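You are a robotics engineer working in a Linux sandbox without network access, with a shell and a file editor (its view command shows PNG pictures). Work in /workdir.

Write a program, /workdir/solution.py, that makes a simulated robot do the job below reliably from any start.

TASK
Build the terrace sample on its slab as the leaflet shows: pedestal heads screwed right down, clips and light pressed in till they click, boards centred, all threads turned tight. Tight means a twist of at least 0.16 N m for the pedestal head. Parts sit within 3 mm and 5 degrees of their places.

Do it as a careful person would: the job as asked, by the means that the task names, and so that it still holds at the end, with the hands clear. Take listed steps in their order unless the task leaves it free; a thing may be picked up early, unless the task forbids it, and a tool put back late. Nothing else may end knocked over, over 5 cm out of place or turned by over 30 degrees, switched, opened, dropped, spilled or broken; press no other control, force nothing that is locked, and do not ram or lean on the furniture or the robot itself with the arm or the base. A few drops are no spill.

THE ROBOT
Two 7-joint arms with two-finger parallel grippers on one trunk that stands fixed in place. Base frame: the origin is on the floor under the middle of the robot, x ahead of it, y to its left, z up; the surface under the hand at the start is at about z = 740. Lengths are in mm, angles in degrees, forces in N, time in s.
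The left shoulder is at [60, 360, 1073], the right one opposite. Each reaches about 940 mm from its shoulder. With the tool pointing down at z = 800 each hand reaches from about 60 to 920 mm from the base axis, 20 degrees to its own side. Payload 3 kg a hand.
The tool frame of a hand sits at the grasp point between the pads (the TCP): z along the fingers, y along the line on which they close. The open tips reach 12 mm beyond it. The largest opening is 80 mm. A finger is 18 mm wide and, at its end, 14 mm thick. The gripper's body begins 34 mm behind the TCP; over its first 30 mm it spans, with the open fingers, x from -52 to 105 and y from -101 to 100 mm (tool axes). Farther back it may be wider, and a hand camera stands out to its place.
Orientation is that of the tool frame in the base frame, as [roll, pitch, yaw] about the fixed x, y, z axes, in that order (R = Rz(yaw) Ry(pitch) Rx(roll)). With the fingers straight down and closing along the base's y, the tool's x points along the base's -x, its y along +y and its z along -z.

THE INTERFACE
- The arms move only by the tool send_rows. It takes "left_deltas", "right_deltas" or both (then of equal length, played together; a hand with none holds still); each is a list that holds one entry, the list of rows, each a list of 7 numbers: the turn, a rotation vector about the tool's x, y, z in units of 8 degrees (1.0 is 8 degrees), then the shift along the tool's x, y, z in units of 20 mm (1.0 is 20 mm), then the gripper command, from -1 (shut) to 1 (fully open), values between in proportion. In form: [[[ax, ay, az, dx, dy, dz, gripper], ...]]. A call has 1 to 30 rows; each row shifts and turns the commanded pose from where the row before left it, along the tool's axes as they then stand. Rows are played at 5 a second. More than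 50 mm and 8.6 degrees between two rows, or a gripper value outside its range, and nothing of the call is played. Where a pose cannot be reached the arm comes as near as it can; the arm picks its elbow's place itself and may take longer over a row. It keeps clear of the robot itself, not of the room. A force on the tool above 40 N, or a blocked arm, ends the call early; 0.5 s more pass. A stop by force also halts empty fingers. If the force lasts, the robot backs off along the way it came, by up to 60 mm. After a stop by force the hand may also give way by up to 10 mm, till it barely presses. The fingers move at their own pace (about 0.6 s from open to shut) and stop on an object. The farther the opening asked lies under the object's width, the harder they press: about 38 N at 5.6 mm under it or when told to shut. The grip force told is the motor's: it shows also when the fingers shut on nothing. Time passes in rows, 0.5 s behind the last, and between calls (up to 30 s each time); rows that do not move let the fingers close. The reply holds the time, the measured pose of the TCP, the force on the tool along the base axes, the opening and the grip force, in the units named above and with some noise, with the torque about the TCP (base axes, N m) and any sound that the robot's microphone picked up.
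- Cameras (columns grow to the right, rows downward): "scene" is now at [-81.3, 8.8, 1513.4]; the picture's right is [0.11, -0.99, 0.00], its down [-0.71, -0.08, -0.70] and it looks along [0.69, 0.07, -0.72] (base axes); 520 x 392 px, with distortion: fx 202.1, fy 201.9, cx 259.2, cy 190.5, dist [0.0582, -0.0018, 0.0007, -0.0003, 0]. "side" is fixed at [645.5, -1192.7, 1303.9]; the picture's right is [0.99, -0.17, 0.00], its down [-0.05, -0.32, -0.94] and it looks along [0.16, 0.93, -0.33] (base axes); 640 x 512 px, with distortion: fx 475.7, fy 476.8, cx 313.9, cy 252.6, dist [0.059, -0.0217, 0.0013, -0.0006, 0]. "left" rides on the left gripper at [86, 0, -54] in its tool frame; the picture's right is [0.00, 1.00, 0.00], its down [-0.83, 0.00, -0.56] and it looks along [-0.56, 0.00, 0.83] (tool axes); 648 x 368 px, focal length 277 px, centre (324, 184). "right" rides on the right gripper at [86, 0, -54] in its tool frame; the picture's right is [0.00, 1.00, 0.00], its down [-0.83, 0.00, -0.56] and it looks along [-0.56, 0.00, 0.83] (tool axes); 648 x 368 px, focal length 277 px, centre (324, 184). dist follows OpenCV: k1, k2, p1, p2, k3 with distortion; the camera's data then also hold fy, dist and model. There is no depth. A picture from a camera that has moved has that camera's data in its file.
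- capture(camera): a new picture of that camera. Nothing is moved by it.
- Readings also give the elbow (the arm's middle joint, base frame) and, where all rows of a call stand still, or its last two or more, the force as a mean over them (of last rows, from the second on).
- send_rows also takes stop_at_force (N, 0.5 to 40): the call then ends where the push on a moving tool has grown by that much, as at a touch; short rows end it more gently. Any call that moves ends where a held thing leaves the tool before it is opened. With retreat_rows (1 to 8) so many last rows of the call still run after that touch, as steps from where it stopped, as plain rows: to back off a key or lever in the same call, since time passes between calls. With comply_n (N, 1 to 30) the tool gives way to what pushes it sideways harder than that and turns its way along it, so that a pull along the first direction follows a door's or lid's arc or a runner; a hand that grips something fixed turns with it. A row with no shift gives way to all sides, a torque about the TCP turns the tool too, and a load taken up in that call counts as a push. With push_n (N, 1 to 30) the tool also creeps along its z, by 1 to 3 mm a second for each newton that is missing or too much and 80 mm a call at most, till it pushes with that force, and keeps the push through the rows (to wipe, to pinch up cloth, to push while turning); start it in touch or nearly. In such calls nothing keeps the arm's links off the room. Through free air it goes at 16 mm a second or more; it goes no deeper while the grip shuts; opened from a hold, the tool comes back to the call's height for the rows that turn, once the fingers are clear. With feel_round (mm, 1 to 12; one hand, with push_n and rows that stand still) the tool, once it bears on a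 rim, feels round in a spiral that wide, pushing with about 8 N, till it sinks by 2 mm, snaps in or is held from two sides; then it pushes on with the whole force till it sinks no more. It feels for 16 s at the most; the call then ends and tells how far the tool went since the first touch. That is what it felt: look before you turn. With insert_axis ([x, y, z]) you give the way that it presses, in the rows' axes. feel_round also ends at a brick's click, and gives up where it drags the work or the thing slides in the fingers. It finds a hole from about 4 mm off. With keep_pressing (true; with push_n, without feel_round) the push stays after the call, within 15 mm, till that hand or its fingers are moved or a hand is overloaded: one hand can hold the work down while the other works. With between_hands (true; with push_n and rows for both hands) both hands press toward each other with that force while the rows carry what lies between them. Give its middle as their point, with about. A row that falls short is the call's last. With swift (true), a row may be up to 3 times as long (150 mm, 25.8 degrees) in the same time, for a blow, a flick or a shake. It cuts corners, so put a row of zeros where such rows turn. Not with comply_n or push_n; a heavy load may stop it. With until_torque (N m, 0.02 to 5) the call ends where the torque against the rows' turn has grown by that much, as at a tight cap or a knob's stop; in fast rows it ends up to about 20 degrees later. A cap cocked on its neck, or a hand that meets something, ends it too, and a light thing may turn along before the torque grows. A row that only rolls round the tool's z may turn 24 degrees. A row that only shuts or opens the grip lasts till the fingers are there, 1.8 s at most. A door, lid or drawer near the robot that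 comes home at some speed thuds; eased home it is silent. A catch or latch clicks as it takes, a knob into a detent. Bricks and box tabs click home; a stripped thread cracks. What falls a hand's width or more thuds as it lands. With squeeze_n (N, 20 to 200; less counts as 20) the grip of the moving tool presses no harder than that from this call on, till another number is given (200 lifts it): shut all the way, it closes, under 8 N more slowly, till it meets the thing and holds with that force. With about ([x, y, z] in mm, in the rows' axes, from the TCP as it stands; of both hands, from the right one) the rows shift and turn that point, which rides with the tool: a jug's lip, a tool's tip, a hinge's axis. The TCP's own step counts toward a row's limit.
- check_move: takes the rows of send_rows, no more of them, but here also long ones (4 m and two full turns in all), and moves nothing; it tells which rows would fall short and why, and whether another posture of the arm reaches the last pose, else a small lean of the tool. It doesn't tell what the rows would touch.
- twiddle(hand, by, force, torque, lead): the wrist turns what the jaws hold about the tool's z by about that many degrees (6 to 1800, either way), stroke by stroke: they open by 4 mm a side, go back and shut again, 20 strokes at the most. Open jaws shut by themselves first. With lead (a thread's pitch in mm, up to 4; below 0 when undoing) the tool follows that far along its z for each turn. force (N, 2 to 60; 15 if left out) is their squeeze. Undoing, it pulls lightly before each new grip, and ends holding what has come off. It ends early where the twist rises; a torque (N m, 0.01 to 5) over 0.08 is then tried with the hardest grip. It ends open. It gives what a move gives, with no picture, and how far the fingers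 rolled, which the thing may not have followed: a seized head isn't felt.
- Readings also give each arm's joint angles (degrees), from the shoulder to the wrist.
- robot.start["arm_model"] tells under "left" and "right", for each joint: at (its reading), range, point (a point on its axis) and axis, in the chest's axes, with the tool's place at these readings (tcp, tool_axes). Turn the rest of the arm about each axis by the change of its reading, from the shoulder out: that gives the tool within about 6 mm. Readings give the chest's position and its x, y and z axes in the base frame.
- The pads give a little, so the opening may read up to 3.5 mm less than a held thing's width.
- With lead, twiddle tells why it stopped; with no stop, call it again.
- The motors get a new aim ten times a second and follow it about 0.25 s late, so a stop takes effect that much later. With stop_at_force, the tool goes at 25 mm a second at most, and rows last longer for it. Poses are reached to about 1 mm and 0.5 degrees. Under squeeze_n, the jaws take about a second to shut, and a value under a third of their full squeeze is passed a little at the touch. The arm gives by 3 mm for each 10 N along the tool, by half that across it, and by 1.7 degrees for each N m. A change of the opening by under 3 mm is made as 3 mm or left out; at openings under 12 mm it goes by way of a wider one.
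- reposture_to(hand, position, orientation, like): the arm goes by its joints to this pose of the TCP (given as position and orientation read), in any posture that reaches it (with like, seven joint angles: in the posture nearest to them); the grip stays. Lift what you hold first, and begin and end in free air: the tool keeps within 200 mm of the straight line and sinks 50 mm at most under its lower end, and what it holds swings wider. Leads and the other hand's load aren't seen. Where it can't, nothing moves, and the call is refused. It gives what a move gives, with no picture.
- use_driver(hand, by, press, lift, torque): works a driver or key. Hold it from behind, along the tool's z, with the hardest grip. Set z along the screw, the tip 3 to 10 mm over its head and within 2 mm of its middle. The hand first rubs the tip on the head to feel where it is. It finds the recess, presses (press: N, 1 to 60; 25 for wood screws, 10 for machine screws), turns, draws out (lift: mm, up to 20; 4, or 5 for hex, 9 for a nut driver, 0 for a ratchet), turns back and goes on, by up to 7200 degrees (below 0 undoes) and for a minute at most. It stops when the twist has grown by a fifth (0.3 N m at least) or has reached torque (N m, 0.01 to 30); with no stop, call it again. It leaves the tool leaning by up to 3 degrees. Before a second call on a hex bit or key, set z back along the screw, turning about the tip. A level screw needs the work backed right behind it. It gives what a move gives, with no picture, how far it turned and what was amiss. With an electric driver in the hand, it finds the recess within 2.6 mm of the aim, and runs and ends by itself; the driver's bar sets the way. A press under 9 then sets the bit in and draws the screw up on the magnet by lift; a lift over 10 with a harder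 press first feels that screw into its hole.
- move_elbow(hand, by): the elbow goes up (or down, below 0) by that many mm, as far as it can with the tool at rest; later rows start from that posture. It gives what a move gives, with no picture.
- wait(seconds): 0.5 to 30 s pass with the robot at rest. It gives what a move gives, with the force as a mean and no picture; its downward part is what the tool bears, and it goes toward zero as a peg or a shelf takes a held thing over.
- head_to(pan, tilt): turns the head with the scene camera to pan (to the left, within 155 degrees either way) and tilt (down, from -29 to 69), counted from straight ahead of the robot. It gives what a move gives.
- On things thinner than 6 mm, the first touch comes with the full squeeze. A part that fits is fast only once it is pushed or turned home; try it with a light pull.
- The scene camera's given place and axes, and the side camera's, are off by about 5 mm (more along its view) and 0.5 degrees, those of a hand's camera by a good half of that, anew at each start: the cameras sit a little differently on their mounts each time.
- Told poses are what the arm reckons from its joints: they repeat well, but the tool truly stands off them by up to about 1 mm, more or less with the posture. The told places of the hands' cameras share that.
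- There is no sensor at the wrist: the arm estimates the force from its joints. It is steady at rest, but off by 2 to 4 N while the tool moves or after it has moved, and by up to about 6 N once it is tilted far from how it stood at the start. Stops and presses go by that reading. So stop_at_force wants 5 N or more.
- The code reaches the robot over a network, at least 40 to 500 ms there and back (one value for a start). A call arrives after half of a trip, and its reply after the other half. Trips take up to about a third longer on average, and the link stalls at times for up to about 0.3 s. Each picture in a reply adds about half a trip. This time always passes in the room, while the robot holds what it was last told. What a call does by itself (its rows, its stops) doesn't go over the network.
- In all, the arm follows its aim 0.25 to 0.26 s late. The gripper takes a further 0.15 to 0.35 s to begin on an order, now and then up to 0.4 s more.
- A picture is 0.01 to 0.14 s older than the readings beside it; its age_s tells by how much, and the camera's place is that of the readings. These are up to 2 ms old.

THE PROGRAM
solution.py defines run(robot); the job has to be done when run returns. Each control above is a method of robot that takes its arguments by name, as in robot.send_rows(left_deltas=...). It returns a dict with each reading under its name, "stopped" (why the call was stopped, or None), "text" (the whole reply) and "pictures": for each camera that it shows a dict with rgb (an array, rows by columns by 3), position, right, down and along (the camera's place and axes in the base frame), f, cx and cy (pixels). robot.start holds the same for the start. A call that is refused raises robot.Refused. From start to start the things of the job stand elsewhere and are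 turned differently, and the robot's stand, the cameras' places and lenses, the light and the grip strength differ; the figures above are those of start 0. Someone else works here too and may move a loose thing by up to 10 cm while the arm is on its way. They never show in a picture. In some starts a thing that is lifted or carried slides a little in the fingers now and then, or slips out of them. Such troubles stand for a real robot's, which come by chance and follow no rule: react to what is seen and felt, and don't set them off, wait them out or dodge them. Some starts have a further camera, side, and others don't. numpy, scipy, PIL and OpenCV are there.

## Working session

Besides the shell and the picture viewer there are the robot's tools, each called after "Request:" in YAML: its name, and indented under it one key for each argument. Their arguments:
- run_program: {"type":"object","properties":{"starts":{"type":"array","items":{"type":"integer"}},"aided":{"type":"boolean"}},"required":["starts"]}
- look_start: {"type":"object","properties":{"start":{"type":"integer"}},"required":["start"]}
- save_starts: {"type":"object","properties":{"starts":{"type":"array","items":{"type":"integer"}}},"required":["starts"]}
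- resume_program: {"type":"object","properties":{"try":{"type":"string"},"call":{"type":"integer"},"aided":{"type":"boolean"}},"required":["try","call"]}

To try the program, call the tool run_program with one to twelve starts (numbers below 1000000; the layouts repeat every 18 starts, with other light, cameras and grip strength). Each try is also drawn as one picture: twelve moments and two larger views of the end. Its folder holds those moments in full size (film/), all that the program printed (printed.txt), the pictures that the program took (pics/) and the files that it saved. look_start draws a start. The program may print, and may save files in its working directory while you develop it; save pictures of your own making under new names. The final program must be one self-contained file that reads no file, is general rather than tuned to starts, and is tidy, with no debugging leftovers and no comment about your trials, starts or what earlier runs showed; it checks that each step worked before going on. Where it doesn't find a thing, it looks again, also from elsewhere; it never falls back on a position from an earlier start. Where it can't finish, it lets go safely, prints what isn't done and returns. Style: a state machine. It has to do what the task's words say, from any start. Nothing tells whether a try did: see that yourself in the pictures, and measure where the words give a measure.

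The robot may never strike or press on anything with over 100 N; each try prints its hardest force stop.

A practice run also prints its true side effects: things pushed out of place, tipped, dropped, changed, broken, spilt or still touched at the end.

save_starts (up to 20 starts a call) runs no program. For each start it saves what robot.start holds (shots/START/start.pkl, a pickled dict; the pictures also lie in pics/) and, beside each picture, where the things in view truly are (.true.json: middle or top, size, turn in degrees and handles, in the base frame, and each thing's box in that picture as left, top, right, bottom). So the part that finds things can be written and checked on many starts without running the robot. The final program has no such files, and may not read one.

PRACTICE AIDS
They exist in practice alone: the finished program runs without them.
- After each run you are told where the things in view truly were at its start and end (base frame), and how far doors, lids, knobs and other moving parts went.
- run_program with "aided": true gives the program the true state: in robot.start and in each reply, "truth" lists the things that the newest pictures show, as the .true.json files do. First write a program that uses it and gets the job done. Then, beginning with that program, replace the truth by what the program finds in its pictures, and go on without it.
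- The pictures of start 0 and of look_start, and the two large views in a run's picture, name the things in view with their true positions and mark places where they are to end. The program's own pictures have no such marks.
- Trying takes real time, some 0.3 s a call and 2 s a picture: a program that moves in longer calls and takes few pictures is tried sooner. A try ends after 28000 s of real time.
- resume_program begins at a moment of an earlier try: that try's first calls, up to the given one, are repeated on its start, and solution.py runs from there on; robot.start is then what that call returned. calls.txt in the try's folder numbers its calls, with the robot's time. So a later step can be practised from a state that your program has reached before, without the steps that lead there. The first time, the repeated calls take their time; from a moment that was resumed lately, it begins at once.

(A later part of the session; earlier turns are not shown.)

Request:
run_program:
  starts: [274,275,271]
  aided: true

```text
start 274: the program ran to its end; ended at 945 s after 597 calls; force stops 0; side effects: none; picture: runs/059_start274/film.png
truly, at the start (base frame, mm): pedestal slab middle [740.0, 82.0, 766.0], turned -87.0 degrees; joist pad middle [721.0, -293.0, 744.0], turned -93.0 degrees; joist pad middle [590.0, -385.0, 744.0], turned -94.0 degrees; joist pad middle [780.0, -290.0, 744.0], turned -90.0 degrees; joist pad middle [668.0, -393.0, 744.0], turned -84.0 degrees; aluminium joist middle [857.0, 349.0, 752.0], turned -8.0 degrees; aluminium joist middle [931.0, -218.0, 752.0], turned 16.0 degrees; reeded teak board middle [584.0, 406.0, 750.0], turned -92.0 degrees; drilled teak board middle [770.0, 370.0, 750.0], turned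 -90.0 degrees; reeded teak board middle [686.0, 388.0, 750.0], turned -89.0 degrees; pedestal head middle [702.0, -142.0, 766.0], turned -85.0 degrees; pedestal head middle [704.0, -221.0, 766.0], turned -98.0 degrees; pedestal head middle [787.0, -137.0, 766.0], turned -86.0 degrees; pedestal head middle [789.0, -223.0, 766.0], turned -94.0 degrees; board clip middle [571.0, -155.0, 754.0], turned -87.0 degrees; board clip middle [574.0, -203.0, 754.0], turned -87.0 degrees
truly, at the end (base frame, mm): pedestal slab middle [721.0, 82.0, 766.0], turned -89.0 degrees; joist pad middle [631.0, 159.0, 807.0], turned -62.0 degrees; joist pad middle [634.0, 0.0, 807.0], turned -78.0 degrees; joist pad middle [807.0, 164.0, 807.0], turned -58.0 degrees; joist pad middle [810.0, 4.0, 807.0], turned -53.0 degrees; aluminium joist middle [719.0, 161.0, 823.0], turned 91.0 degrees; aluminium joist middle [722.0, 3.0, 823.0], turned -89.0 degrees; reeded teak board middle [786.0, 84.0, 846.0], turned -89.0 degrees; drilled teak board middle [720.0, 83.0, 846.0], turned -89.0 degrees; reeded teak board middle [654.0, 81.0, 846.0], turned -89.0 degrees; pedestal head middle [807.0, 164.0, 804.0], turned -56.0 degrees; pedestal head middle [631.0, 160.0, 804.0], turned -54.0 degrees; pedestal head middle [635.0, 0.0, 804.0], turned -57.0 degrees; pedestal head middle [811.0, 4.0, 804.0], turned -66.0 degrees; board clip middle [719.0, 161.0, 837.0], turned -70.0 degrees; board clip middle [656.0, 1.0, 837.0], turned -70.0 degrees
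146 log lines; last: [596] t945 PARK>DONE cpu0.0

start 275: the program ran to its end; ended at 1031 s after 594 calls; force stops 0; side effects: none; picture: runs/059_start275/film.png
truly, at the start (base frame, mm): pedestal slab middle [738.0, 57.0, 766.0], turned -89.0 degrees; joist pad middle [689.0, -286.0, 744.0], turned -85.0 degrees; joist pad middle [593.0, -388.0, 744.0], turned -77.0 degrees; joist pad middle [754.0, -299.0, 744.0], turned -84.0 degrees; joist pad middle [685.0, -358.0, 744.0], turned -105.0 degrees; aluminium joist middle [941.0, 368.0, 752.0], turned -36.0 degrees; aluminium joist middle [855.0, -242.0, 752.0], turned 1.0 degrees; reeded teak board middle [566.0, 365.0, 750.0], turned -90.0 degrees; drilled teak board middle [784.0, 333.0, 750.0], turned -84.0 degrees; reeded teak board middle [643.0, 390.0, 750.0], turned -88.0 degrees; pedestal head middle [710.0, -123.0, 766.0], turned -92.0 degrees; pedestal head middle [694.0, -217.0, 766.0], turned -85.0 degrees; pedestal head middle [788.0, -133.0, 766.0], turned -88.0 degrees; pedestal head middle [781.0, -219.0, 766.0], turned -94.0 degrees; board clip middle [576.0, -122.0, 754.0], turned -88.0 degrees; board clip middle [577.0, -170.0, 754.0], turned -88.0 degrees
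truly, at the end (base frame, mm): pedestal slab middle [715.0, 55.0, 766.0], turned -91.0 degrees; joist pad middle [804.0, 134.0, 807.0], turned -40.0 degrees; joist pad middle [801.0, -26.0, 807.0], turned -48.0 degrees; joist pad middle [628.0, 136.0, 807.0], turned -54.0 degrees; joist pad middle [625.0, -23.0, 807.0], turned -61.0 degrees; aluminium joist middle [715.0, 134.0, 823.0], turned -91.0 degrees; aluminium joist middle [713.0, -24.0, 823.0], turned -91.0 degrees; reeded teak board middle [780.0, 55.0, 846.0], turned -91.0 degrees; drilled teak board middle [714.0, 55.0, 846.0], turned -91.0 degrees; reeded teak board middle [648.0, 55.0, 846.0], turned -91.0 degrees; pedestal head middle [804.0, 134.0, 804.0], turned -69.0 degrees; pedestal head middle [802.0, -26.0, 804.0], turned -53.0 degrees; pedestal head middle [626.0, -23.0, 804.0], turned -74.0 degrees; pedestal head middle [628.0, 137.0, 804.0], turned -62.0 degrees; board clip middle [649.0, 135.0, 837.0], turned -73.0 degrees; board clip middle [715.0, 134.0, 837.0], turned -73.0 degrees
150 log lines; last: [593] t1031 PARK>DONE cpu0.0
SIGHT: the head isn't where it was

start 271: the program ran to its end; ended at 933 s after 586 calls; force stops 0; side effects: none; picture: runs/059_start271/film.png
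truly, at the start (base frame, mm): pedestal slab middle [718.0, 64.0, 766.0], turned -92.0 degrees; joist pad middle [705.0, -290.0, 744.0], turned -90.0 degrees; joist pad middle [709.0, -371.0, 744.0], turned -94.0 degrees; joist pad middle [767.0, -300.0, 744.0], turned -90.0 degrees; joist pad middle [799.0, -408.0, 744.0], turned -88.0 degrees; aluminium joist middle [852.0, 325.0, 752.0], turned -3.0 degrees; aluminium joist middle [895.0, -266.0, 752.0], turned -13.0 degrees; reeded teak board middle [601.0, 379.0, 750.0], turned -88.0 degrees; drilled teak board middle [779.0, 372.0, 750.0], turned -92.0 degrees; reeded teak board middle [686.0, 390.0, 750.0], turned -90.0 degrees; pedestal head middle [714.0, -133.0, 766.0], turned -92.0 degrees; pedestal head middle [710.0, -219.0, 766.0], turned -88.0 degrees; pedestal head middle [790.0, -140.0, 766.0], turned -95.0 degrees; pedestal head middle [785.0, -213.0, 766.0], turned -90.0 degrees; board clip middle [589.0, -177.0, 754.0], turned -102.0 degrees; board clip middle [579.0, -224.0, 754.0], turned -102.0 degrees
truly, at the end (base frame, mm): pedestal slab middle [699.0, 63.0, 766.0], turned -93.0 degrees; joist pad middle [791.0, 139.0, 807.0], turned -48.0 degrees; joist pad middle [615.0, 147.0, 807.0], turned -51.0 degrees; joist pad middle [607.0, -12.0, 807.0], turned -62.0 degrees; joist pad middle [783.0, -21.0, 807.0], turned -63.0 degrees; aluminium joist middle [703.0, 143.0, 823.0], turned 87.0 degrees; aluminium joist middle [695.0, -16.0, 823.0], turned -93.0 degrees; reeded teak board middle [764.0, 60.0, 846.0], turned -93.0 degrees; drilled teak board middle [698.0, 64.0, 846.0], turned -93.0 degrees; reeded teak board middle [633.0, 66.0, 846.0], turned -93.0 degrees; pedestal head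 middle [791.0, 139.0, 804.0], turned -30.0 degrees; pedestal head middle [615.0, 147.0, 804.0], turned -48.0 degrees; pedestal head middle [607.0, -12.0, 804.0], turned -69.0 degrees; pedestal head middle [783.0, -21.0, 804.0], turned -63.0 degrees; board clip middle [768.0, 140.0, 837.0], turned -88.0 degrees; board clip middle [703.0, 143.0, 837.0], turned -58.0 degrees
148 log lines; last: [585] t932 PARK>DONE cpu0.0
SIGHT: the head isn't where it was
```

```bash
cd /workdir && ls dev && wc -l dev/p*.py && grep " DRAG " runs/059_start274/log2.txt | cut -c1-220 | head -60
```

```text
audit.py
build.py
caps.sh
dbg.py
e1.py
e2.py
e3.py
e4.py
e5.py
e6.py
e7.py
e8.py
ed.py
ends.py
fallen_cases.txt
fallen_test.py
geo.py
jobload.py
l2.sh
lg.sh
lib0.py
lib1.py
ls.sh
mock.py
mockall.sh
mont.py
p1_geometry.py
p2_parts.py
p3_vision.py
p4_arms.py
p5_world.py
p6_job.py
picload.py
replay.py
show.py
vis0.py
w_log.py
   86 dev/p1_geometry.py
  243 dev/p2_parts.py
  316 dev/p3_vision.py
  197 dev/p4_arms.py
  280 dev/p5_world.py
  803 dev/p6_job.py
   14 dev/picload.py
 1939 total
  312 DRAG t545.4 l n9 [452.1, 479.3, 1001.0] [-179.9, -0.4, 179.9] F[0.7, -1.4, 1.0] Tz0.15 w46.5 J[22, -23, -39, 149, -18, 52, -3] 
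  313 DRAG t549.4 r n17 [905.5, -279.8, 910.0] [-165.0, -1.6, -74.4] F[0.4, 0.0, 0.9] Tz0.13 w54.3 J[0, 65, 11, 44, -10, 56, -98] 
  315 DRAG t553.6 r n15 [931.9, -214.4, 794.4] [179.9, -45.0, 0.6] F[-0.5, -1.3, 1.6] Tz0.39 w0.0 J[6, 78, 3, 48, -39, 11, -140] 
  316 DRAG t556.6 r n13 [932.9, -214.4, 779.0] [179.6, -45.3, 0.7] F[-0.2, 0.2, 2.5] Tz0.29 w0.0 J[6, 82, 4, 44, -38, 11, -141] ['stopped in row 12 (right hand): the force on the tool changed by as much as was asked; the
  317 DRAG t560.4 r n16 [889.4, -223.7, 778.6] [180.0, -45.6, 0.6] F[3.2, 1.1, 14.1] Tz0.32 w0.0 J[12, 70, -10, 66, -44, -2, -124] 
  318 DRAG t561.7 r n3 [887.4, -224.4, 799.6] [179.7, -44.9, 0.7] F[0.2, -0.8, 2.1] Tz-0.08 w0.0 J[11, 66, -8, 70, -45, 0, -125] 
  319 DRAG t568.3 r n30 [815.8, -237.6, 931.0] [-179.8, 0.2, -170.6] F[1.0, 0.4, -0.5] Tz0.09 w0.0 J[16, 49, -10, 65, 8, 66, -4] 
```

```bash
cd /workdir && cat dev/p6_job.py
```

```text
# ---------------------------------------------------------------- the job

HOVER = 70.0            # how high over its place a part is held for a last look
CLEARANCE = 22.0        # between a travelling hand or its load and the things under it
HELD_FAST = 16.0        # N: a part that takes more to lift is caught on something
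PRESS_LIMIT = 33.0      # N
PITCH, STROKE = 4.0, 250.0
TIGHT = 0.45            # N m: well over what is asked, as the reading is noisy
CENTRED = 1.1           # mm
PATIENCE = 14           # how often a state may be entered for one seat


class State(Enum):
    FIND_SLAB = auto()
    CALIBRATE = auto()
    SURVEY = auto()
    DRAW_SLAB = auto()
    CHOOSE = auto()
    SEARCH = auto()
    FIND_FALLEN = auto()
    DRAG = auto()
    SIGHT = auto()
    GRASP = auto()
    CARRY = auto()
    TURN_OVER = auto()
    LOWER = auto()
    PRESS = auto()
    RELEASE = auto()
    SCREW = auto()
    PUSH = auto()
    CHECK = auto()
    RETURN_SLAB = auto()
    CENTRE = auto()
    RECOVER = auto()
    GIVE_UP = auto()
    PARK = auto()
    DONE = auto()


class Job:
    """The state machine. Each state is the method of its name, which returns the next state or raises Trouble."""

    def __init__(self, robot):
        self.link = Link(robot)
        self.arms = [Arm(self.link, side) for side in ("left", "right")]
        self.world = World()
        self.seats = leaflet_steps()
        self.stage = State.FIND_SLAB    # where to go on after a setback
        self.seat = self.plan = None    # the seat being filled, and how
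        self.vacated = []               # (kind, place) of the parts taken so far
        self.lost = None                # the part that fell, where it was last known to be
        self.visits = Counter()         # of each state, for each seat
        self.shot = None                # the newest picture

    def run(self):
        state = State.FIND_SLAB
        while state is not State.DONE:
            state = self.step(state)

    def step(self, state):
        ending = state in (State.GIVE_UP, State.PARK)
        self.visits[state, self.seat] += 1
        if self.visits[state, self.seat] > PATIENCE and not ending:
            return State.GIVE_UP
        try:
            return getattr(self, state.name.lower())()
        except Trouble as trouble:
            print(f"{state.name}: {trouble}")
            if ending:
                return State.PARK if state is State.GIVE_UP else State.DONE
            self.visits[State.RECOVER, self.seat] += trouble.weight - 1
            return State.RECOVER

    # ------------------------------------------------------------ moves and looks that several states share

    def parking(self, arm):
        return pose((450, 480 * arm.sign, 1000), DOWN)

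    def travel(self, arm, goal, rest=0, land=True):
        """Bring a hand to a pose, over everything that lies between. If it isn't to land, it stays that high."""
        ceiling = self.world.ceiling(arm.aim[:3, 3], goal[:3, 3]) + CLEARANCE

        def lack(tool):
            lowest = lowest_point(tool, arm.opening)
            if arm.load:
                lowest = min(lowest, apply(tool @ arm.load.local, arm.load.kind.skin)[:, 2].min())
            return max(0.0, ceiling - lowest)

        ends = [shift(z=lack(tool)) @ tool for tool in (arm.aim, goal)]
        dip = int(max(map(lack, arm.line(*ends, 45))))      # a leaning hand may reach lower while it turns
        arm.move(*(shift(z=dip) @ end for end in ends), *[goal] * land, rest=rest)

    def make_room_for(self, arm):
        for other in self.arms:
            if other is not arm and norm((other.aim - self.parking(other))[:3, 3]) > 10:
                self.travel(other, self.parking(other))

    def unwind(self, arm):
        """Bring an empty hand to where the upper arm stands upright, and take the plain posture there."""
        self.travel(arm, pose((560, 450 * arm.sign, 1000), DOWN))
        arm.unwind()

    def viewpoint(self, arm, point, distance, axes):
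        """From where to look at a point: farther off if the hand has no room at that distance. None if from nowhere."""
        for further in range(0, 200, 25):
            tool = arm.view(point, distance + further, axes)
            if tool is None or self.world.room(tool, arm.opening, self.world.obstacles()) > 10:
                return tool
        return None

    def look(self, arm, point, distance, axes=None):
        tool = self.viewpoint(arm, point, distance, arm.facing(point) if axes is None else axes)
        if tool is None:
            raise Trouble(f"the {arm.side} camera can't get a view of {np.round(point)}")
        self.make_room_for(arm)
        self.travel(arm, tool, rest=2)
        if abs(arm.read("joint angles")[2]) > WOUND_UP and not arm.load:
            self.unwind(arm)
            self.travel(arm, tool, rest=2)
        self.shot = arm.shoot()
        return self.shot

    def nearer_arm(self, point):
        return min(self.arms, key=lambda arm: norm(point - arm.shoulder))

    def overviews(self):
        """Pictures of the table, from several places and in several turns."""
        for x, y, distance, yaw in ((730, -270, 370, 90), (730, 370, 370, -90), (690, 40, 330, 30), (600, -230, 250, 0),
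                                    (840, -290, 280, 60), (840, 380, 280, -60), (690, -470, 330, 0), (690, 90, 300, -100)):
            point = np.array([x, y, self.world.table])
            yield self.look(self.nearer_arm(point), point, distance, turn("z", yaw) @ DOWN)

    def look_round(self, point, distance):
        """Pictures of a point from three sides, or from those of them that the hand gets to."""
        arm = self.nearer_arm(point)
        views = [arm.facing(point, yaw * arm.sign) for yaw in (85, -5, -95)]
        views = [axes for axes in views if self.viewpoint(arm, point, distance, axes) is not None]
        return [self.look(arm, point, distance, axes) for axes in views]

    def find_slab_again(self, arm):
        """Bring the slab's pose up to date from the newest picture, or else from a wider view."""
        if not self.world.track(self.shot) and not self.world.track(self.look(arm, self.world.slab.middle, 330)):
            raise Trouble("the slab can't be made out")

    def lose(self, part, how):
        """Note that a part has to be found anew, and return the trouble to raise."""
        part.pass_to(None)
        self.lost = part
        self.world.parts = [other for other in self.world.parts if other is not part]
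        return Trouble(f"the {part.kind.name} {how}")

    def place_of(self, seat):
        return (seat.on.part if seat.on else self.world.slab).pose @ seat.local

    @property
    def goal(self):
        return self.place_of(self.seat) if self.plan.resting_place is None else self.plan.resting_place

    # ------------------------------------------------------------ getting ready

    def find_slab(self):
        first = [arm.shoot(self.link.robot.start["pictures"][arm.side]) for arm in self.arms]
        for shot in itertools.chain(first, self.overviews()):
            for place in spot(shot, SLAB, TABLE_Z)[:2]:
                result = fit([shot], Part(SLAB, place), [], (8, 8, 0.5, 0, 0, 3))
                if result.good and result.count > 60:
                    self.world.slab = Part(SLAB, result.pose)
                    self.world.parts = [self.world.slab]
                    return State.CALIBRATE
        raise Trouble("the slab isn't to be seen")

    def calibrate(self):
        """Find how each camera truly sits on its hand, from three views of the slab."""
        slab = self.world.slab
        for arm, height_slack in zip(self.arms, (0.6, 0.3)):
            arm.mount = np.eye(4)
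            shots = [self.look(arm, slab.middle, distance, arm.facing(slab.at, yaw * arm.sign, lean))
                     for yaw, lean, distance in ((60, 10, 230), (0, 15, 300), (-60, 0, 220))]
            result = fit(shots, slab, [], (8, 8, height_slack, 0, 0, 2), 12, mount_slack=(3, 3, 4, 0.6, 0.6, 0.6))
            if result.share < 0.65:
                raise Trouble("the views of the slab don't agree")
            slab.pose, arm.mount = result.pose, result.mount
        self.world.table, self.world.slab_home = slab.at[2], slab.pose
        return State.SURVEY

    def survey(self):
        """Look over the table. Both joists are sought longest, as each has its own seat."""
        self.stage = State.SURVEY
        for number, shot in enumerate(self.overviews(), 1):
            self.world.scan(shot, *(LOOSE_KINDS if number <= 2 else self.missing_kinds()))
            if not any(kind is JOIST or number < 4 for kind in self.missing_kinds()):
                break
        return State.DRAW_SLAB

    def studs_in_reach(self, slab_place, spare):
        hold = HEAD.holds[0].tool(HEAD.opening)
        points = [(slab_place @ seat.local @ hold)[:3, 3] for seat in self.seats if seat.kind is HEAD]
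        return all(max(arm.spare_reach(pose(point, arm.facing(point))) for arm in self.arms) > spare for point in points)

    def together(self, way, rows, **options):
        """Shift both hands alike. Tells whether the move was stopped."""
        shifts = [pose(np.multiply(way, row / rows)) for row in range(1, rows + 1)]
        deltas = {f"{arm.side}_deltas": arm.rows([step @ arm.aim for step in shifts]) for arm in self.arms}
        stopped = self.link.send(**deltas, **options)
        if stopped:
            for arm in self.arms:
                arm.aim = arm.pose
        return bool(stopped)

    def draw_slab(self):
        """Draw the slab nearer by its two front pedestals, till an upright hand reaches every stud."""
        self.stage, slab = State.DRAW_SLAB, self.world.slab
        if self.studs_in_reach(slab.pose, 4):
            return State.CHOOSE
        pull = next((mm for mm in range(10, 130, 5) if self.studs_in_reach(shift(-mm) @ slab.pose, 10)), 130)
        for arm in self.arms:
            over = slab.pose @ flat(-88, 80 * arm.sign, 90, -90 * arm.sign) @ pose(axes=DOWN)
            arm.opening = 58
            self.travel(arm, shift(y=120 * arm.sign, z=30) @ over)
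            arm.move(over, rest=1)
        if self.together((0, 0, -47), 8, stop_at_force=TOUCH + 3):
            raise Trouble("a finger met a pedestal")
        for arm in self.arms:
            arm.opening = 0
        self.together((0, 0, 0), 4, squeeze_n=200)
        held = all(abs(arm.width - 41.5) < 4 for arm in self.arms)
        if held:
            self.together((-pull, 0, 0), pull // 5)
            slab.pose = shift(-pull) @ slab.pose
        for arm in self.arms:
            arm.opening = 58
        self.together((0, 0, 0), 4)
        self.together((0, 0, 60), 3)
        self.look(self.arms[1], slab.middle, 260)
        self.find_slab_again(self.arms[1])
        if not self.studs_in_reach(slab.pose, 4):
            raise Trouble("the slab didn't follow")
        return State.CHOOSE

    # ------------------------------------------------------------ fetching a part

    def choose(self):
        """Pick the next seat, and the part, hand and hold for it."""
        self.stage, self.plan = State.CHOOSE, None
        self.seat = next((seat for seat in self.seats if seat.part is None), None)
        if self.seat is None:
            return State.RETURN_SLAB
        parts, goal = self.candidates(), self.place_of(self.seat)
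        if not parts:
            return State.SEARCH
        dropped = [part for part in parts if part is self.lost]
        self.plan = best_plan(self.world, self.arms, dropped, goal) or best_plan(self.world, self.arms, parts, goal)
        if self.plan is None and self.seat.kind is not JOIST:
            self.plan = self.relay_plan(parts, goal)
        hemmed_in = self.plan and len(self.plan.part.misses) >= 2 and self.plan.room(self.world) < 3
        return State.SIGHT if self.plan and not hemmed_in else State.DRAG

    def candidates(self):
        """The parts that may fill the seat. A joist goes to the seat on its own side, which an upright hand reaches."""
        parts = sorted(self.world.loose(self.seat.kind), key=lambda part: norm(part.at - self.place_of(self.seat)[:3, 3]))
        return parts[:1] if self.seat.kind is JOIST else parts

    def resting_places(self, part):
        """Free places where a part can be put down: on the slab's middle, or where something was taken from."""
        kind, points = part.kind, self.world.obstacles(part)
        places = [self.world.slab.pose @ shift(z=SLAB_TOP)] if kind in (HEAD, PAD) else []
        places += [place for taken, place in self.vacated if taken is kind]
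        for place in places:
            if not Part(kind, place).covers(points[points[:, 2] > place[2, 3] + 3], 4).any():
                yield place
        spots = [place[:3, 3] for _, place in self.vacated if place[2, 3] < self.world.table + 3 and tilt(place) < 1]
        spots = [spot for spot in spots if np.hypot(*(points - spot)[:, :2].T).min() > kind.size[0] + 20]
        slants = (0,) if kind.period else kind.tilts * part.fallen
        for slant, spot, yaw in itertools.product(slants, spots[:8], range(0, 360, 45)):
            axes = turn("z", yaw) @ turn("y", slant)
            yield pose(spot - UP * (kind.skin @ axes[2]).min(), axes)

    def relay_plan(self, parts, goal):
        """Where a part can't be brought to its seat in one go: a plan to put it down where it can be taken better."""
        for part in parts:
            for place in self.resting_places(part):
                if best_plan(self.world, self.arms, [Part(part.kind, place)], goal):
                    plan = best_plan(self.world, self.arms, [part], place)
                    if plan:
                        plan.resting_place = place
                        return plan
        return None

    def search(self):
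        world, kind = self.world, self.seat.kind
        for shot in self.overviews():
            world.review(shot, world.loose(*LOOSE_KINDS))
            world.scan(shot, *self.missing_kinds())
            if world.loose(kind):
                return State.CHOOSE
        self.lost = Part(kind, world.slab.pose)
        return State.FIND_FALLEN

    def find_fallen(self):
        """Look for a part in whatever way it lies: first where it was lost, then all over the table."""
        world, part = self.world, self.lost
        for arm in self.arms:
            arm.opening = 80    # shut fingers would hide the same spot from every side
        for x, y in (part.middle[:2], (640, -230), (800, -270), (640, 60), (640, 370), (800, 390), (700, -450)):
            part.pose = flat(x, y, world.table)
            shots = self.look_round(part.middle, 310)
            for shot in shots[1:2]:
                world.track(shot)
                world.review(shot, world.loose(*LOOSE_KINDS))
            guesses = world.guesses(shots, part, 190)
            apart = [guess for index, guess in enumerate(guesses)
                     if all(norm(guess.middle - other.middle) > 45 for other in guesses[:index])]
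< truncated lines 315-508 >
... opposite side."""
        plan, giver, part = self.plan, self.plan.arm, self.plan.part
        kind, hold = part.kind, Hold(max(3, plan.hold.height))
        free = taker = next(arm for arm in self.arms if arm is not giver)
        self.unwind(taker)
        self.travel(giver, pose(self.world.slab.at + 250 * UP, turn("x", -90 * giver.sign) @ DOWN), rest=2)
        actual = part.pose if plan.by_stem else part.pose @ shift(z=kind.size[2]) @ spin("x", 180)
        actual = min((actual @ spin("z", angle) for angle in kind.turns), key=lambda place: place[:3, 0] @ giver.aim[:3, 0])
        taker.opening = min(80, kind.opening + 16)
        tool = actual @ hold.tool(taker.opening) @ shift(0 if plan.by_stem else 30 + part.local[0, 3])
        try:
            self.travel(taker, tool @ shift(z=-70))
            if taker.approach(tool @ shift(z=-35), tool, step=5):
                raise Trouble(f"a finger met the {kind.name}")
            taker.grip(0)
            if abs(taker.width - kind.width) > 3.5:
                raise Trouble(f"the jaws didn't close on the {kind.name}")
            part.pass_to(taker)
            part.pose, taker.load, giver.load = actual, part, None
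            plan.arm, plan.hold, plan.resting_place, free = taker, hold, None, giver
        finally:
            free.grip(80)
            free.move(free.aim @ shift(z=-70), step=18)
            self.make_room_for(plan.arm)
        return State.CARRY

    def lower(self):
        """Let the part down till it bears, wriggling it off any rim. After a setback, try a little to each side too."""
        arm, kind = self.plan.arm, self.plan.part.kind
        tool, rise = self.home_tool()
        seated = self.plan.resting_place is None
        deepest, enough = tool[2, 3] + rise - 3, tool[2, 3] + max(rise, seated * kind.rest) + 2
        self.link.snaps = 0
        arm.move(shift(z=kind.entry + 35) @ tool, step=30)
        for x, y in ((0, 0), (2.5, 0), (-2.5, 0), (0, 2.5), (0, -2.5))[:5 if self.plan.setbacks else 1]:
            aimed = pose(tool[:3, :3] @ (x, y, 0) * (1, 1, 0)) @ tool
            arm.approach(shift(z=kind.entry + 8) @ aimed, shift(z=rise - 3) @ aimed, step=3)
            if seated and not self.link.snaps and arm.pose[2, 3] > enough:
                arm.wriggle()
                arm.move(shift(z=min(0, deepest - arm.aim[2, 3])) @ arm.aim, step=2.5, stop_at_force=TOUCH - 2)
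            if self.link.snaps or arm.pose[2, 3] < enough:
                return State.PRESS if kind.stem and seated and not rise else State.RELEASE
            if arm.move(shift(z=kind.entry + 14) @ aimed, step=5, stop_at_force=HELD_FAST):
                break
        raise Trouble(f"the {kind.name} doesn't go into its place")

    def press_down(self, arm):
        """Press till a click. Under load the hand drifts away from its shoulder, so it is steered against that."""
        inward = -turn("z", arm.bearing(arm.pose[:3, 3]))[:, 0]
        for _ in range(12):
            force = arm.read("force") - arm.free_force
            if self.link.snaps or force[2] > PRESS_LIMIT:
                break
            arm.move(pose(2.5 * (0.15 * inward - UP) + 0.08 * force * (1, 1, 0)) @ arm.aim)
        arm.move(arm.pose, step=8)

    def press(self):
        self.press_down(self.plan.arm)
        return State.RELEASE

    def release(self):
        """Ease the hand up a little, so that the fingertips don't scrape as they open, and let go."""
        arm, part = self.plan.arm, self.plan.part
        seated = self.plan.resting_place is None
        self.plan.fast = part.kind.stem > 0 and self.link.snaps > 0
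        arm.move(shift(z=max(0.0, (arm.pose - arm.aim)[2, 3]) + 0.8) @ arm.aim)
        arm.load = None
        part.pass_to(self.world.slab if seated else None)
        arm.grip(part.kind.opening)
        if seated and part.kind is HEAD:
            return State.SCREW
        part.pose = self.goal @ spin("z", self.plan.turn)
        arm.move(arm.aim @ shift(z=-35), step=18)
        return State.CHECK if seated else State.CHOOSE

    def screw(self):
        """Turn the head down stroke by stroke, with a grip so light that it slips before the slab would turn."""
        arm, head = self.plan.arm, self.plan.part
        lowest = (self.goal @ HEAD.holds[0].tool(HEAD.opening))[:3, 3]
        height = max(0.0, head.at[2] - self.goal[2, 3])
        reach = {hand: hand.spare_reach(pose(lowest, hand.facing(lowest))) for hand in self.arms}
        if reach[arm] < min(3, max(reach.values())):
            arm.move(arm.aim @ shift(z=-55), step=18)
            arm = self.plan.arm = max(reach, key=reach.get)
            self.make_room_for(arm)
        at_head = norm(arm.aim[:3, 3] - lowest - height * UP) < 15
        upright = pose(lowest + height * UP, turn("z", arm.angles(arm.aim)[0]) @ DOWN if at_head else arm.facing(lowest))
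        arm.opening = HEAD.opening
        if not at_head:
            self.travel(arm, shift(z=60) @ upright)
            if arm.approach(shift(z=45) @ upright, upright, step=5):
                raise Trouble("a finger met the head")
        arm.move(upright)
        if tilt(arm.pose) < 177:
            raise Trouble("the hand doesn't stand upright over the head")
        first_yaw = arm.middle_yaw(lowest) + STROKE / 2
        for _ in range(9):
            arm.roll(arm.angles(arm.aim)[0] - first_yaw)
            arm.grip(0, squeeze=20)
            if abs(arm.width - HEAD.width) > 3.5:
                raise Trouble("the jaws didn't close on the head")
            stopped = arm.roll(STROKE, min(height, PITCH * STROKE / 360), until_torque=TIGHT)
            self.plan.fast = stopped and first_yaw - arm.angles(arm.pose)[0] < 30
            height = max(0.0, arm.aim[2, 3] - lowest[2])
            arm.grip(HEAD.opening)
            if self.plan.fast:
                head.pose = self.goal
                arm.move(shift(z=55) @ arm.aim, step=18)
                return State.CHECK
        raise Trouble("the head doesn't get tight")

    def push(self):
        """Press home, with the shut fingertips, a part that sits in its hole but wasn't heard to click."""
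        arm, part = self.plan.arm, self.plan.part
        top = Part(TOUCH_POINT, pose(self.goal[:3, 3] + part.kind.size[2] * UP))
        plan = best_plan(self.world, [arm], [top], top.pose)
        if plan is None:
            raise Trouble(f"the {part.kind.name} is out of reach")
        arm.opening, self.link.snaps = 0, 0
        self.travel(arm, shift(z=35) @ plan.tool)
        met = arm.approach(shift(z=15) @ plan.tool, shift(z=-8) @ plan.tool, step=3)
        if met:
            self.press_down(arm)
        self.plan.fast = met and (self.link.snaps > 0 or arm.pose[2, 3] < plan.tool[2, 3] + 0.5)
        arm.move(shift(z=35) @ arm.aim, step=18)
        arm.opening, part.pose = part.kind.opening, self.goal
        if not self.plan.fast:
            raise self.lose(part, "doesn't go home")
        return State.CHECK

    def check(self):
        """See that the part sits where it belongs; if it doesn't seem to, look from another side as well."""
        world, arm, part = self.world, self.plan.arm, self.plan.part
        kind = part.kind
        for aside in (0, 50):
            place = slid_toward(kind, self.goal, part.pose)
            axes = arm.aim[:3, :3] if kind.period and not aside else arm.facing(place[:3, 3], aside * arm.sign)
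            self.look(arm, apply(place, (0, 0, kind.size[2] / 2)), kind.view, axes)
            self.find_slab_again(arm)
            place = slid_toward(kind, self.goal, part.pose) @ spin("z", self.plan.turn)
            result = world.find_over(self.shot, part, place)
            miss = misplacement(kind, place, result.pose)
            if result.good and norm(miss) < 2.3:
                break
        part.pose = result.pose
        if not result.good:
            raise self.lose(part, "isn't at its place")
        if norm(miss[:2]) < 2.5 and (kind is HEAD or kind.stem) and (miss[2] > 4 or not self.plan.fast):
            return State.SCREW if kind is HEAD else State.PUSH
        if norm(miss) > 2.3 and not self.plan.fast:
            part.pass_to(None)
            raise Trouble(f"the {kind.name} doesn't sit in its place")
        part.pose, self.seat.part = slid_toward(kind, place, result.pose), part
        self.lost = None
        world.refine(self.shot, part)
        if kind in BOARDS:
            self.centre_board(self.seat)
        return State.CHOOSE

    def centre_board(self, seat):
        """Push a board along its clips till both ends stand out alike."""
        world, board = self.world, seat.part
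        for attempt in range(4):
            result = fit([self.shot], board, world.parts, (5, 1, 0.3, 0, 0, 0.7), 10, riders=self.riders(seat))
            if not result.good:
                self.look_at_sample(self.arms[attempt % 2])
                continue
            self.shift_with_riders(seat, result.pose)
            place = self.place_of(seat)
            off = (inverse(place) @ board.pose)[0, 3]
            if abs(off) < CENTRED + 0.2 * attempt:
                return
            outward = place[:3, 0] * np.sign(off)
            end = place[:3, 3] + outward * (BOARD.size[0] + 9) + 20 * UP
            arm = self.nearer_arm(end)
            tool = pose(end, turn("z", heading(outward) + 180) @ DOWN)
            self.make_room_for(arm)
            arm.opening = 0
            beside = pose(outward * (abs(off) + 6)) @ tool
            self.travel(arm, shift(z=25) @ beside)
            if arm.move(beside, step=5, stop_at_force=TOUCH):
                raise Trouble(f"a finger met the {board.kind.name}")
            arm.move(pose(2 * outward) @ tool, step=1.5, rest=1)
            arm.move(pose(outward * (outward @ (tool - arm.pose)[:3, 3])) @ arm.aim, step=1, rest=1)
            arm.move(beside, shift(z=40) @ beside, step=15)
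            self.shift_with_riders(seat, pose(-abs(off) * outward) @ board.pose)
            arm.opening = BOARD.opening
            self.look_at_sample(arm)
        raise Trouble(f"the {board.kind.name} isn't centred")

    def look_at_sample(self, arm):
        """A picture that shows the ends of the boards together with the label and the front pedestals."""
        self.look(arm, self.world.slab.at + 40 * UP, 320)
        self.find_slab_again(arm)

    def riders(self, seat):
        return [other.part for other in self.seats if other.on is seat and other.part]

    def shift_with_riders(self, seat, place):
        change = place @ inverse(seat.part.pose)
        for part in (seat.part, *self.riders(seat)):
            part.pose = change @ part.pose

    # ------------------------------------------------------------ finishing

    def return_slab(self):
        """Push the slab back to about where it stood."""
        self.stage, slab = State.RETURN_SLAB, self.world.slab
        way = (inverse(slab.pose) @ self.world.slab_home)[0, 3]
        if way < 30:
            return State.CENTRE
        arm = self.nearer_arm(slab.at)
        self.make_room_for(arm)
        behind = slab.pose @ pose((-SLAB.size[0] - 17, 0, 21.5), turn("y", -12) @ DOWN)
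        ahead = slab.pose[:3, 0]
        arm.opening = 80
        self.travel(arm, pose(35 * UP - 25 * ahead) @ behind)
        if arm.move(behind, step=5, stop_at_force=TOUCH):
            raise Trouble("a finger met the slab")
        arm.move(pose((way - 5) * ahead) @ behind, step=3)
        arm.move(pose(15 * UP - 25 * ahead) @ arm.aim, step=10)
        slab.pose = pose((way - 15) * ahead) @ slab.pose
        self.look_at_sample(arm)
        if norm(slab.at - self.world.slab_home[:3, 3]) > 35:
            raise Trouble("the slab didn't go back")
        return State.CENTRE

    def centre(self):
        """A last look at the boards, which pressing in the light or pushing the slab may have shifted."""
        self.stage = State.CENTRE
        self.look_at_sample(self.nearer_arm(self.world.slab.at))
        for seat in self.seats:
            if seat.kind in BOARDS:
                self.centre_board(seat)
        return State.PARK

    def may_have_clicked(self, part):
        """Whether a held part is so far in its hole that it could lift what it sits in."""
        off = part.at - self.place_of(self.seat)[:3, 3]
        return part.kind.stem and norm(off) < 15 and (self.link.snaps > 0 or off[2] < part.kind.rest + 2)

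    def recover(self):
        """Get the hands free after a setback, and take up the step again."""
        self.link.call("wait", seconds=1)
        for arm in self.arms:
            arm.aim = arm.pose
            if arm.holds_load:
                if self.may_have_clicked(arm.load):
                    return State.RELEASE
                if not arm.move(shift(z=30) @ arm.aim, step=5, stop_at_force=HELD_FAST):
                    self.plan.setbacks += 1
                    if self.plan.setbacks >= 2:
                        self.plan.resting_place = self.way_back()
                        arm.load.misses.append(self.plan.hold)
                    return State.CARRY
                if norm(arm.load.at - self.goal[:3, 3]) < 15:
                    return State.RELEASE
                arm.load.pass_to(None)
            elif arm.load:
                self.lose(arm.load, "fell")
            arm.load = None
            if arm.width > 5 and arm.opening < arm.width - 2:
                arm.grip(min(80, arm.width + 10))
            if arm.aim[2, 3] < self.world.table + 170:
                arm.move(arm.aim @ shift(z=-50), step=15)
        if self.lost and self.lost not in self.world.parts:
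            return State.FIND_FALLEN
        unchecked = self.plan and self.plan.part.bearer is self.world.slab and self.seat.part is None
        return State.CHECK if unchecked else self.stage

    def give_up(self):
        """Tell what is left undone, and bring what is held back over the place that it came from."""
        left = [seat.kind.name for seat in self.seats if seat.part is None]
        print("Not done:", ", ".join(left) or "putting the slab back and the last centring of the boards")
        for arm in self.arms:
            arm.aim = arm.pose
            free = arm.holds_load and not self.may_have_clicked(arm.load)
            if free and not arm.move(shift(z=30) @ arm.aim, step=5, stop_at_force=HELD_FAST):
                self.plan.resting_place = self.way_back()
                self.travel(arm, shift(z=25) @ self.home_tool()[0])
        return State.PARK

    def park(self):
        """Set down what is still held, and take the hands away."""
        for arm in self.arms:
            if arm.holds_load:
                arm.move(shift(z=self.world.table - 3 - arm.load.skin[:, 2].min()) @ arm.aim, step=4, stop_at_force=TOUCH)
            arm.load = None
            if arm.opening < arm.width - 2:
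                arm.grip(min(80, arm.width + 10))
            self.travel(arm, self.parking(arm))
        return State.DONE


def run(robot):
    Job(robot).run()
```

```bash
cd /workdir && sed -n 312,512p dev/p6_job.py
```

```text
            guesses = world.guesses(shots, part, 190)
            apart = [guess for index, guess in enumerate(guesses)
                     if all(norm(guess.middle - other.middle) > 45 for other in guesses[:index])]
            if any(self.make_out(part, guess) for guess in apart[:2]):
                break
        else:
            self.lost = None
            raise Trouble(f"no {part.kind.name} is to be seen", weight=5)
        miss = misplacement(part.kind, self.place_of(self.seat), part.pose)
        if self.plan and self.plan.part is part and not part.fallen and norm(miss[:2]) < 2.5:
            self.plan.resting_place = None
            part.pass_to(world.slab)
            return State.CHECK
        return State.CHOOSE

    def make_out(self, part, guess):
        """See from close by how a part lies that isn't among the known ones, and add it to them if it is there."""
        for _ in range(2):
            place = self.world.stray(self.look_round(guess.middle, part.kind.as_fallen.view), guess)
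            if place is None:
                break
            expected, guess = guess, Part(part.kind, place)
            if norm(guess.middle - expected.middle) < 15 + part.kind.size[0]:     # else not all views show it well
                part.pose = place
                self.world.parts.append(part)
                return True
        return False

    def missing_kinds(self):
        """The kinds of which fewer parts are known than the sample takes."""
        needed = [HOLDER] + [seat.kind for seat in self.seats]
        return [kind for kind in LOOSE_KINDS if sum(part.kind is kind for part in self.world.parts) < needed.count(kind)]

    def find_again(self, arm, part, axes=None):
        """Look closely at a loose part and its neighbours."""
        world, kind = self.world, part.kind
        if part.fallen:
            world.parts.remove(part)
            if not self.make_out(part, part):
                raise self.lose(part, "isn't where it was")
            self.make_room_for(arm)
            return
        if axes is None and kind.period:
            axes = min((part.pose[:3, :3] @ turn("z", angle) @ DOWN for angle in kind.turns),
                       key=lambda axes: abs(arm.swing(pose(part.at, axes))))
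        shot = self.look(arm, part.middle, kind.view, axes)
        near = [other for other in world.loose(*LOOSE_KINDS) if other is not part and norm(other.at - part.at) < 150]
        world.review(shot, near)
        result = world.refit(shot, part, 12)
        part.pose = result.pose
        if not result.good:
            world.parts.remove(part)
        elif kind is BOARD:
            part.kind = world.board_kind(shot, part)
        world.scan(shot, *self.missing_kinds())
        if not result.good and result.share > 0.35 and not world.loose(kind):
            raise self.lose(part, "doesn't lie as it did")
        if not result.good or part.kind is not kind:
            raise Trouble(f"the {kind.name} isn't where it was")

    def way_out(self, arm, part):
        """Where to shift a part so that it can be grasped best; out to the side, where no free way is enough."""
        place, points = part.pose, self.world.obstacles(part)
        points = points[points[:, 2] > part.at[2] + 3]
        beside_slab = np.array([self.world.slab.at[0], 480 * arm.sign, part.at[2]])
        options = [(math.inf, 34 * unit(beside_slab - part.at))]
        for angle in range(0, 360, 45):
            way = turn("z", arm.bearing(part.at) + angle)[:, 0]
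            for length in (20, 45, 70):
                part.pose = pose(length * way) @ place
                if part.covers(points, 1).any() or part.middle[0] < TABLE_X[0] + 55:
                    break
                part.pose = pose((length - 9) * way) @ place
                plan = best_plan(self.world, self.arms, [part], self.place_of(self.seat))
                if plan:
                    options.append((plan.cost + length, length * way))
                    break
        part.pose = place
        return min(options, key=lambda option: option[0])[1]

    def drag(self):
        """Shift a part that can't be grasped where it lies, with the shut fingertips on its top."""
        world = self.world
        nearest = min(self.candidates(), key=lambda part: norm(part.at - self.nearer_arm(part.at).shoulder))
        part = self.plan.part if self.plan else nearest
        arm = self.nearer_arm(part.at)
        self.find_again(arm, part)
        before, way = part.at, self.way_out(arm, part)
        for ahead in (-7, 0, 7):
            top = pose(np.append(part.middle[:2], part.skin[:, 2].max()) + ahead * unit(way))
            plan = best_plan(world, [arm], [Part(TOUCH_POINT, top)], pose(way) @ top)
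            if plan:
                break
        else:
            raise Trouble(f"the {part.kind.name} is out of reach")
        arm.opening = 0
        self.travel(arm, shift(z=13) @ plan.tool)
        if arm.move(shift(z=min(-10, part.middle[2] - top[2, 3])) @ plan.tool, step=2, stop_at_force=TOUCH):
            arm.move(shift(z=-9) @ arm.aim, pose(way - 9 * UP) @ arm.aim, step=4)
        arm.move(shift(z=30) @ arm.aim, step=10)
        if part.fallen:
            raise self.lose(part, "had to be shifted")
        world.parts.remove(part)
        world.scan(self.look(arm, part.middle + way, 280), *self.missing_kinds())
        if any(norm(other.at - before) < 4 for other in world.loose(part.kind)):
            raise Trouble(f"the {part.kind.name} didn't follow the fingers")
        return State.CHOOSE

    def sight(self):
        """See from close by where the part lies now, and settle on the hold."""
        plan, kind = self.plan, self.plan.part.kind
        plan.arm.opening = kind.opening
        self.find_again(plan.arm, plan.part, plan.tool[:3, :3])
        better = best_plan(self.world, [plan.arm], [plan.part], self.goal)
        if better is None:
            raise Trouble(f"the fingers have no room at the {kind.name}")
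        plan.hold, plan.turn = better.hold, better.turn
        return State.GRASP

    def grasp(self):
        plan, arm, part = self.plan, self.plan.arm, self.plan.part
        part.misses.append(plan.hold)
        tool = plan.centred_tool(self.world)
        skin = apply(inverse(tool), part.skin)
        near = tool @ shift(z=skin[abs(skin[:, 0]) < 20, 2].min() - TIP - 10)
        self.travel(arm, near)
        if part.kind in BOARDS and len(part.misses) < 3 and not self.world.runs_through(arm.shoot(), part):
            raise Trouble(f"the {part.kind.name} has been moved")
        if arm.approach(near, tool, step=5) and norm(arm.pose[:3, 3] - tool[:3, 3]) > 2:
            if not part.kind.period and not part.fallen:
                tips = [(x, side * (arm.opening + FINGER) / 2, TIP) for x in (-12, 0, 12) for side in (-1, 1)]
                part.bumps.append(apply(arm.pose, tips))
            raise Trouble(f"a finger met something beside the {part.kind.name}")
        arm.grip(0)
        if abs(arm.width - (part.kind.stem if plan.by_stem else part.kind.width)) > 3.5:
            raise Trouble(f"the jaws didn't close on the {part.kind.name}")
        part.misses.pop()
        self.vacated.append((part.kind, part.pose))
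        part.pose = part.pose @ spin("z", plan.turn)
        part.pass_to(arm)
        part.local = shift(y=-apply(part.local, (0, 0, plan.hold.height + 7))[1]) @ part.local
        arm.load = part
        if arm.move(shift(z=20) @ arm.aim, step=5, stop_at_force=HELD_FAST):
            raise Trouble(f"the {part.kind.name} is caught")
        return State.CARRY

    # ------------------------------------------------------------ putting it in its place

    def best_placing(self, place):
        """How the load, as it now sits in the fingers, is best brought to a place: (cost, turn, rise)."""
        arm, part = self.plan.arm, self.plan.part
        return best_turn(self.world, arm, part.kind, place, inverse(part.local), self.world.obstacles(),
                         placing=True, leeway=5)

    def home_tool(self):
        """The tool's pose with its load at the goal, and how far over that the fingers have to stay."""
        arm, part = self.plan.arm, self.plan.part
        cost, angle, rise = self.best_placing(self.goal)
        if cost == math.inf:
            raise Trouble(f"the {arm.side} hand has no room at the {part.kind.name}'s place")
        self.plan.turn = angle
        return self.goal @ spin("z", angle) @ inverse(part.local), rise

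    def way_back(self):
        """Where the load can be set down again: where it came from, or else at another free place."""
        origin = self.vacated[-1][1]
        places = itertools.chain([origin], self.resting_places(self.plan.part))
        return next((place for place in places if self.best_placing(place)[0] < math.inf), origin)

    def carry(self):
        """Bring the part over its place, and see both of them in one picture."""
        world, arm, part = self.world, self.plan.arm, self.plan.part
        if self.plan.by_stem and self.plan.resting_place is None:
            return State.TURN_OVER
        tool, _ = self.home_tool()
        aside = np.zeros(3)
        if part.kind.period and self.plan.resting_place is None:
            across = self.goal[:3, 1]
            toward = arm.shoulder if part.kind is JOIST else apply(world.slab.pose, (-20, 0, 0))
            aside = 80 * across * np.sign(across @ (toward - self.goal[:3, 3]))
        hover = pose(aside + HOVER * UP) @ tool
        inward = (hover - arm.aim)[0, 3]
        if part.kind in BOARDS and inward > 20:     # away from the table's edge first
            self.travel(arm, shift(inward) @ arm.aim, land=False)
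        self.travel(arm, hover, rest=2)
        self.shot = arm.shoot()
        part.pose = world.fit_in_hand(self.shot, part)
        if part.kind in BOARDS and world.shows_groove(self.shot, part):
            return State.TURN_OVER
        if self.plan.resting_place is None:
            self.find_slab_again(arm)
            if self.seat.on:
                world.refine(self.shot, self.seat.on.part)
        return State.LOWER

    def turn_over(self):
        """Pass a part that is held upside down to the other hand, which takes it from the opposite side."""
        plan, giver, part = self.plan, self.plan.arm, self.plan.part
        kind, hold = part.kind, Hold(max(3, plan.hold.height))
        free = taker = next(arm for arm in self.arms if arm is not giver)
        self.unwind(taker)
```

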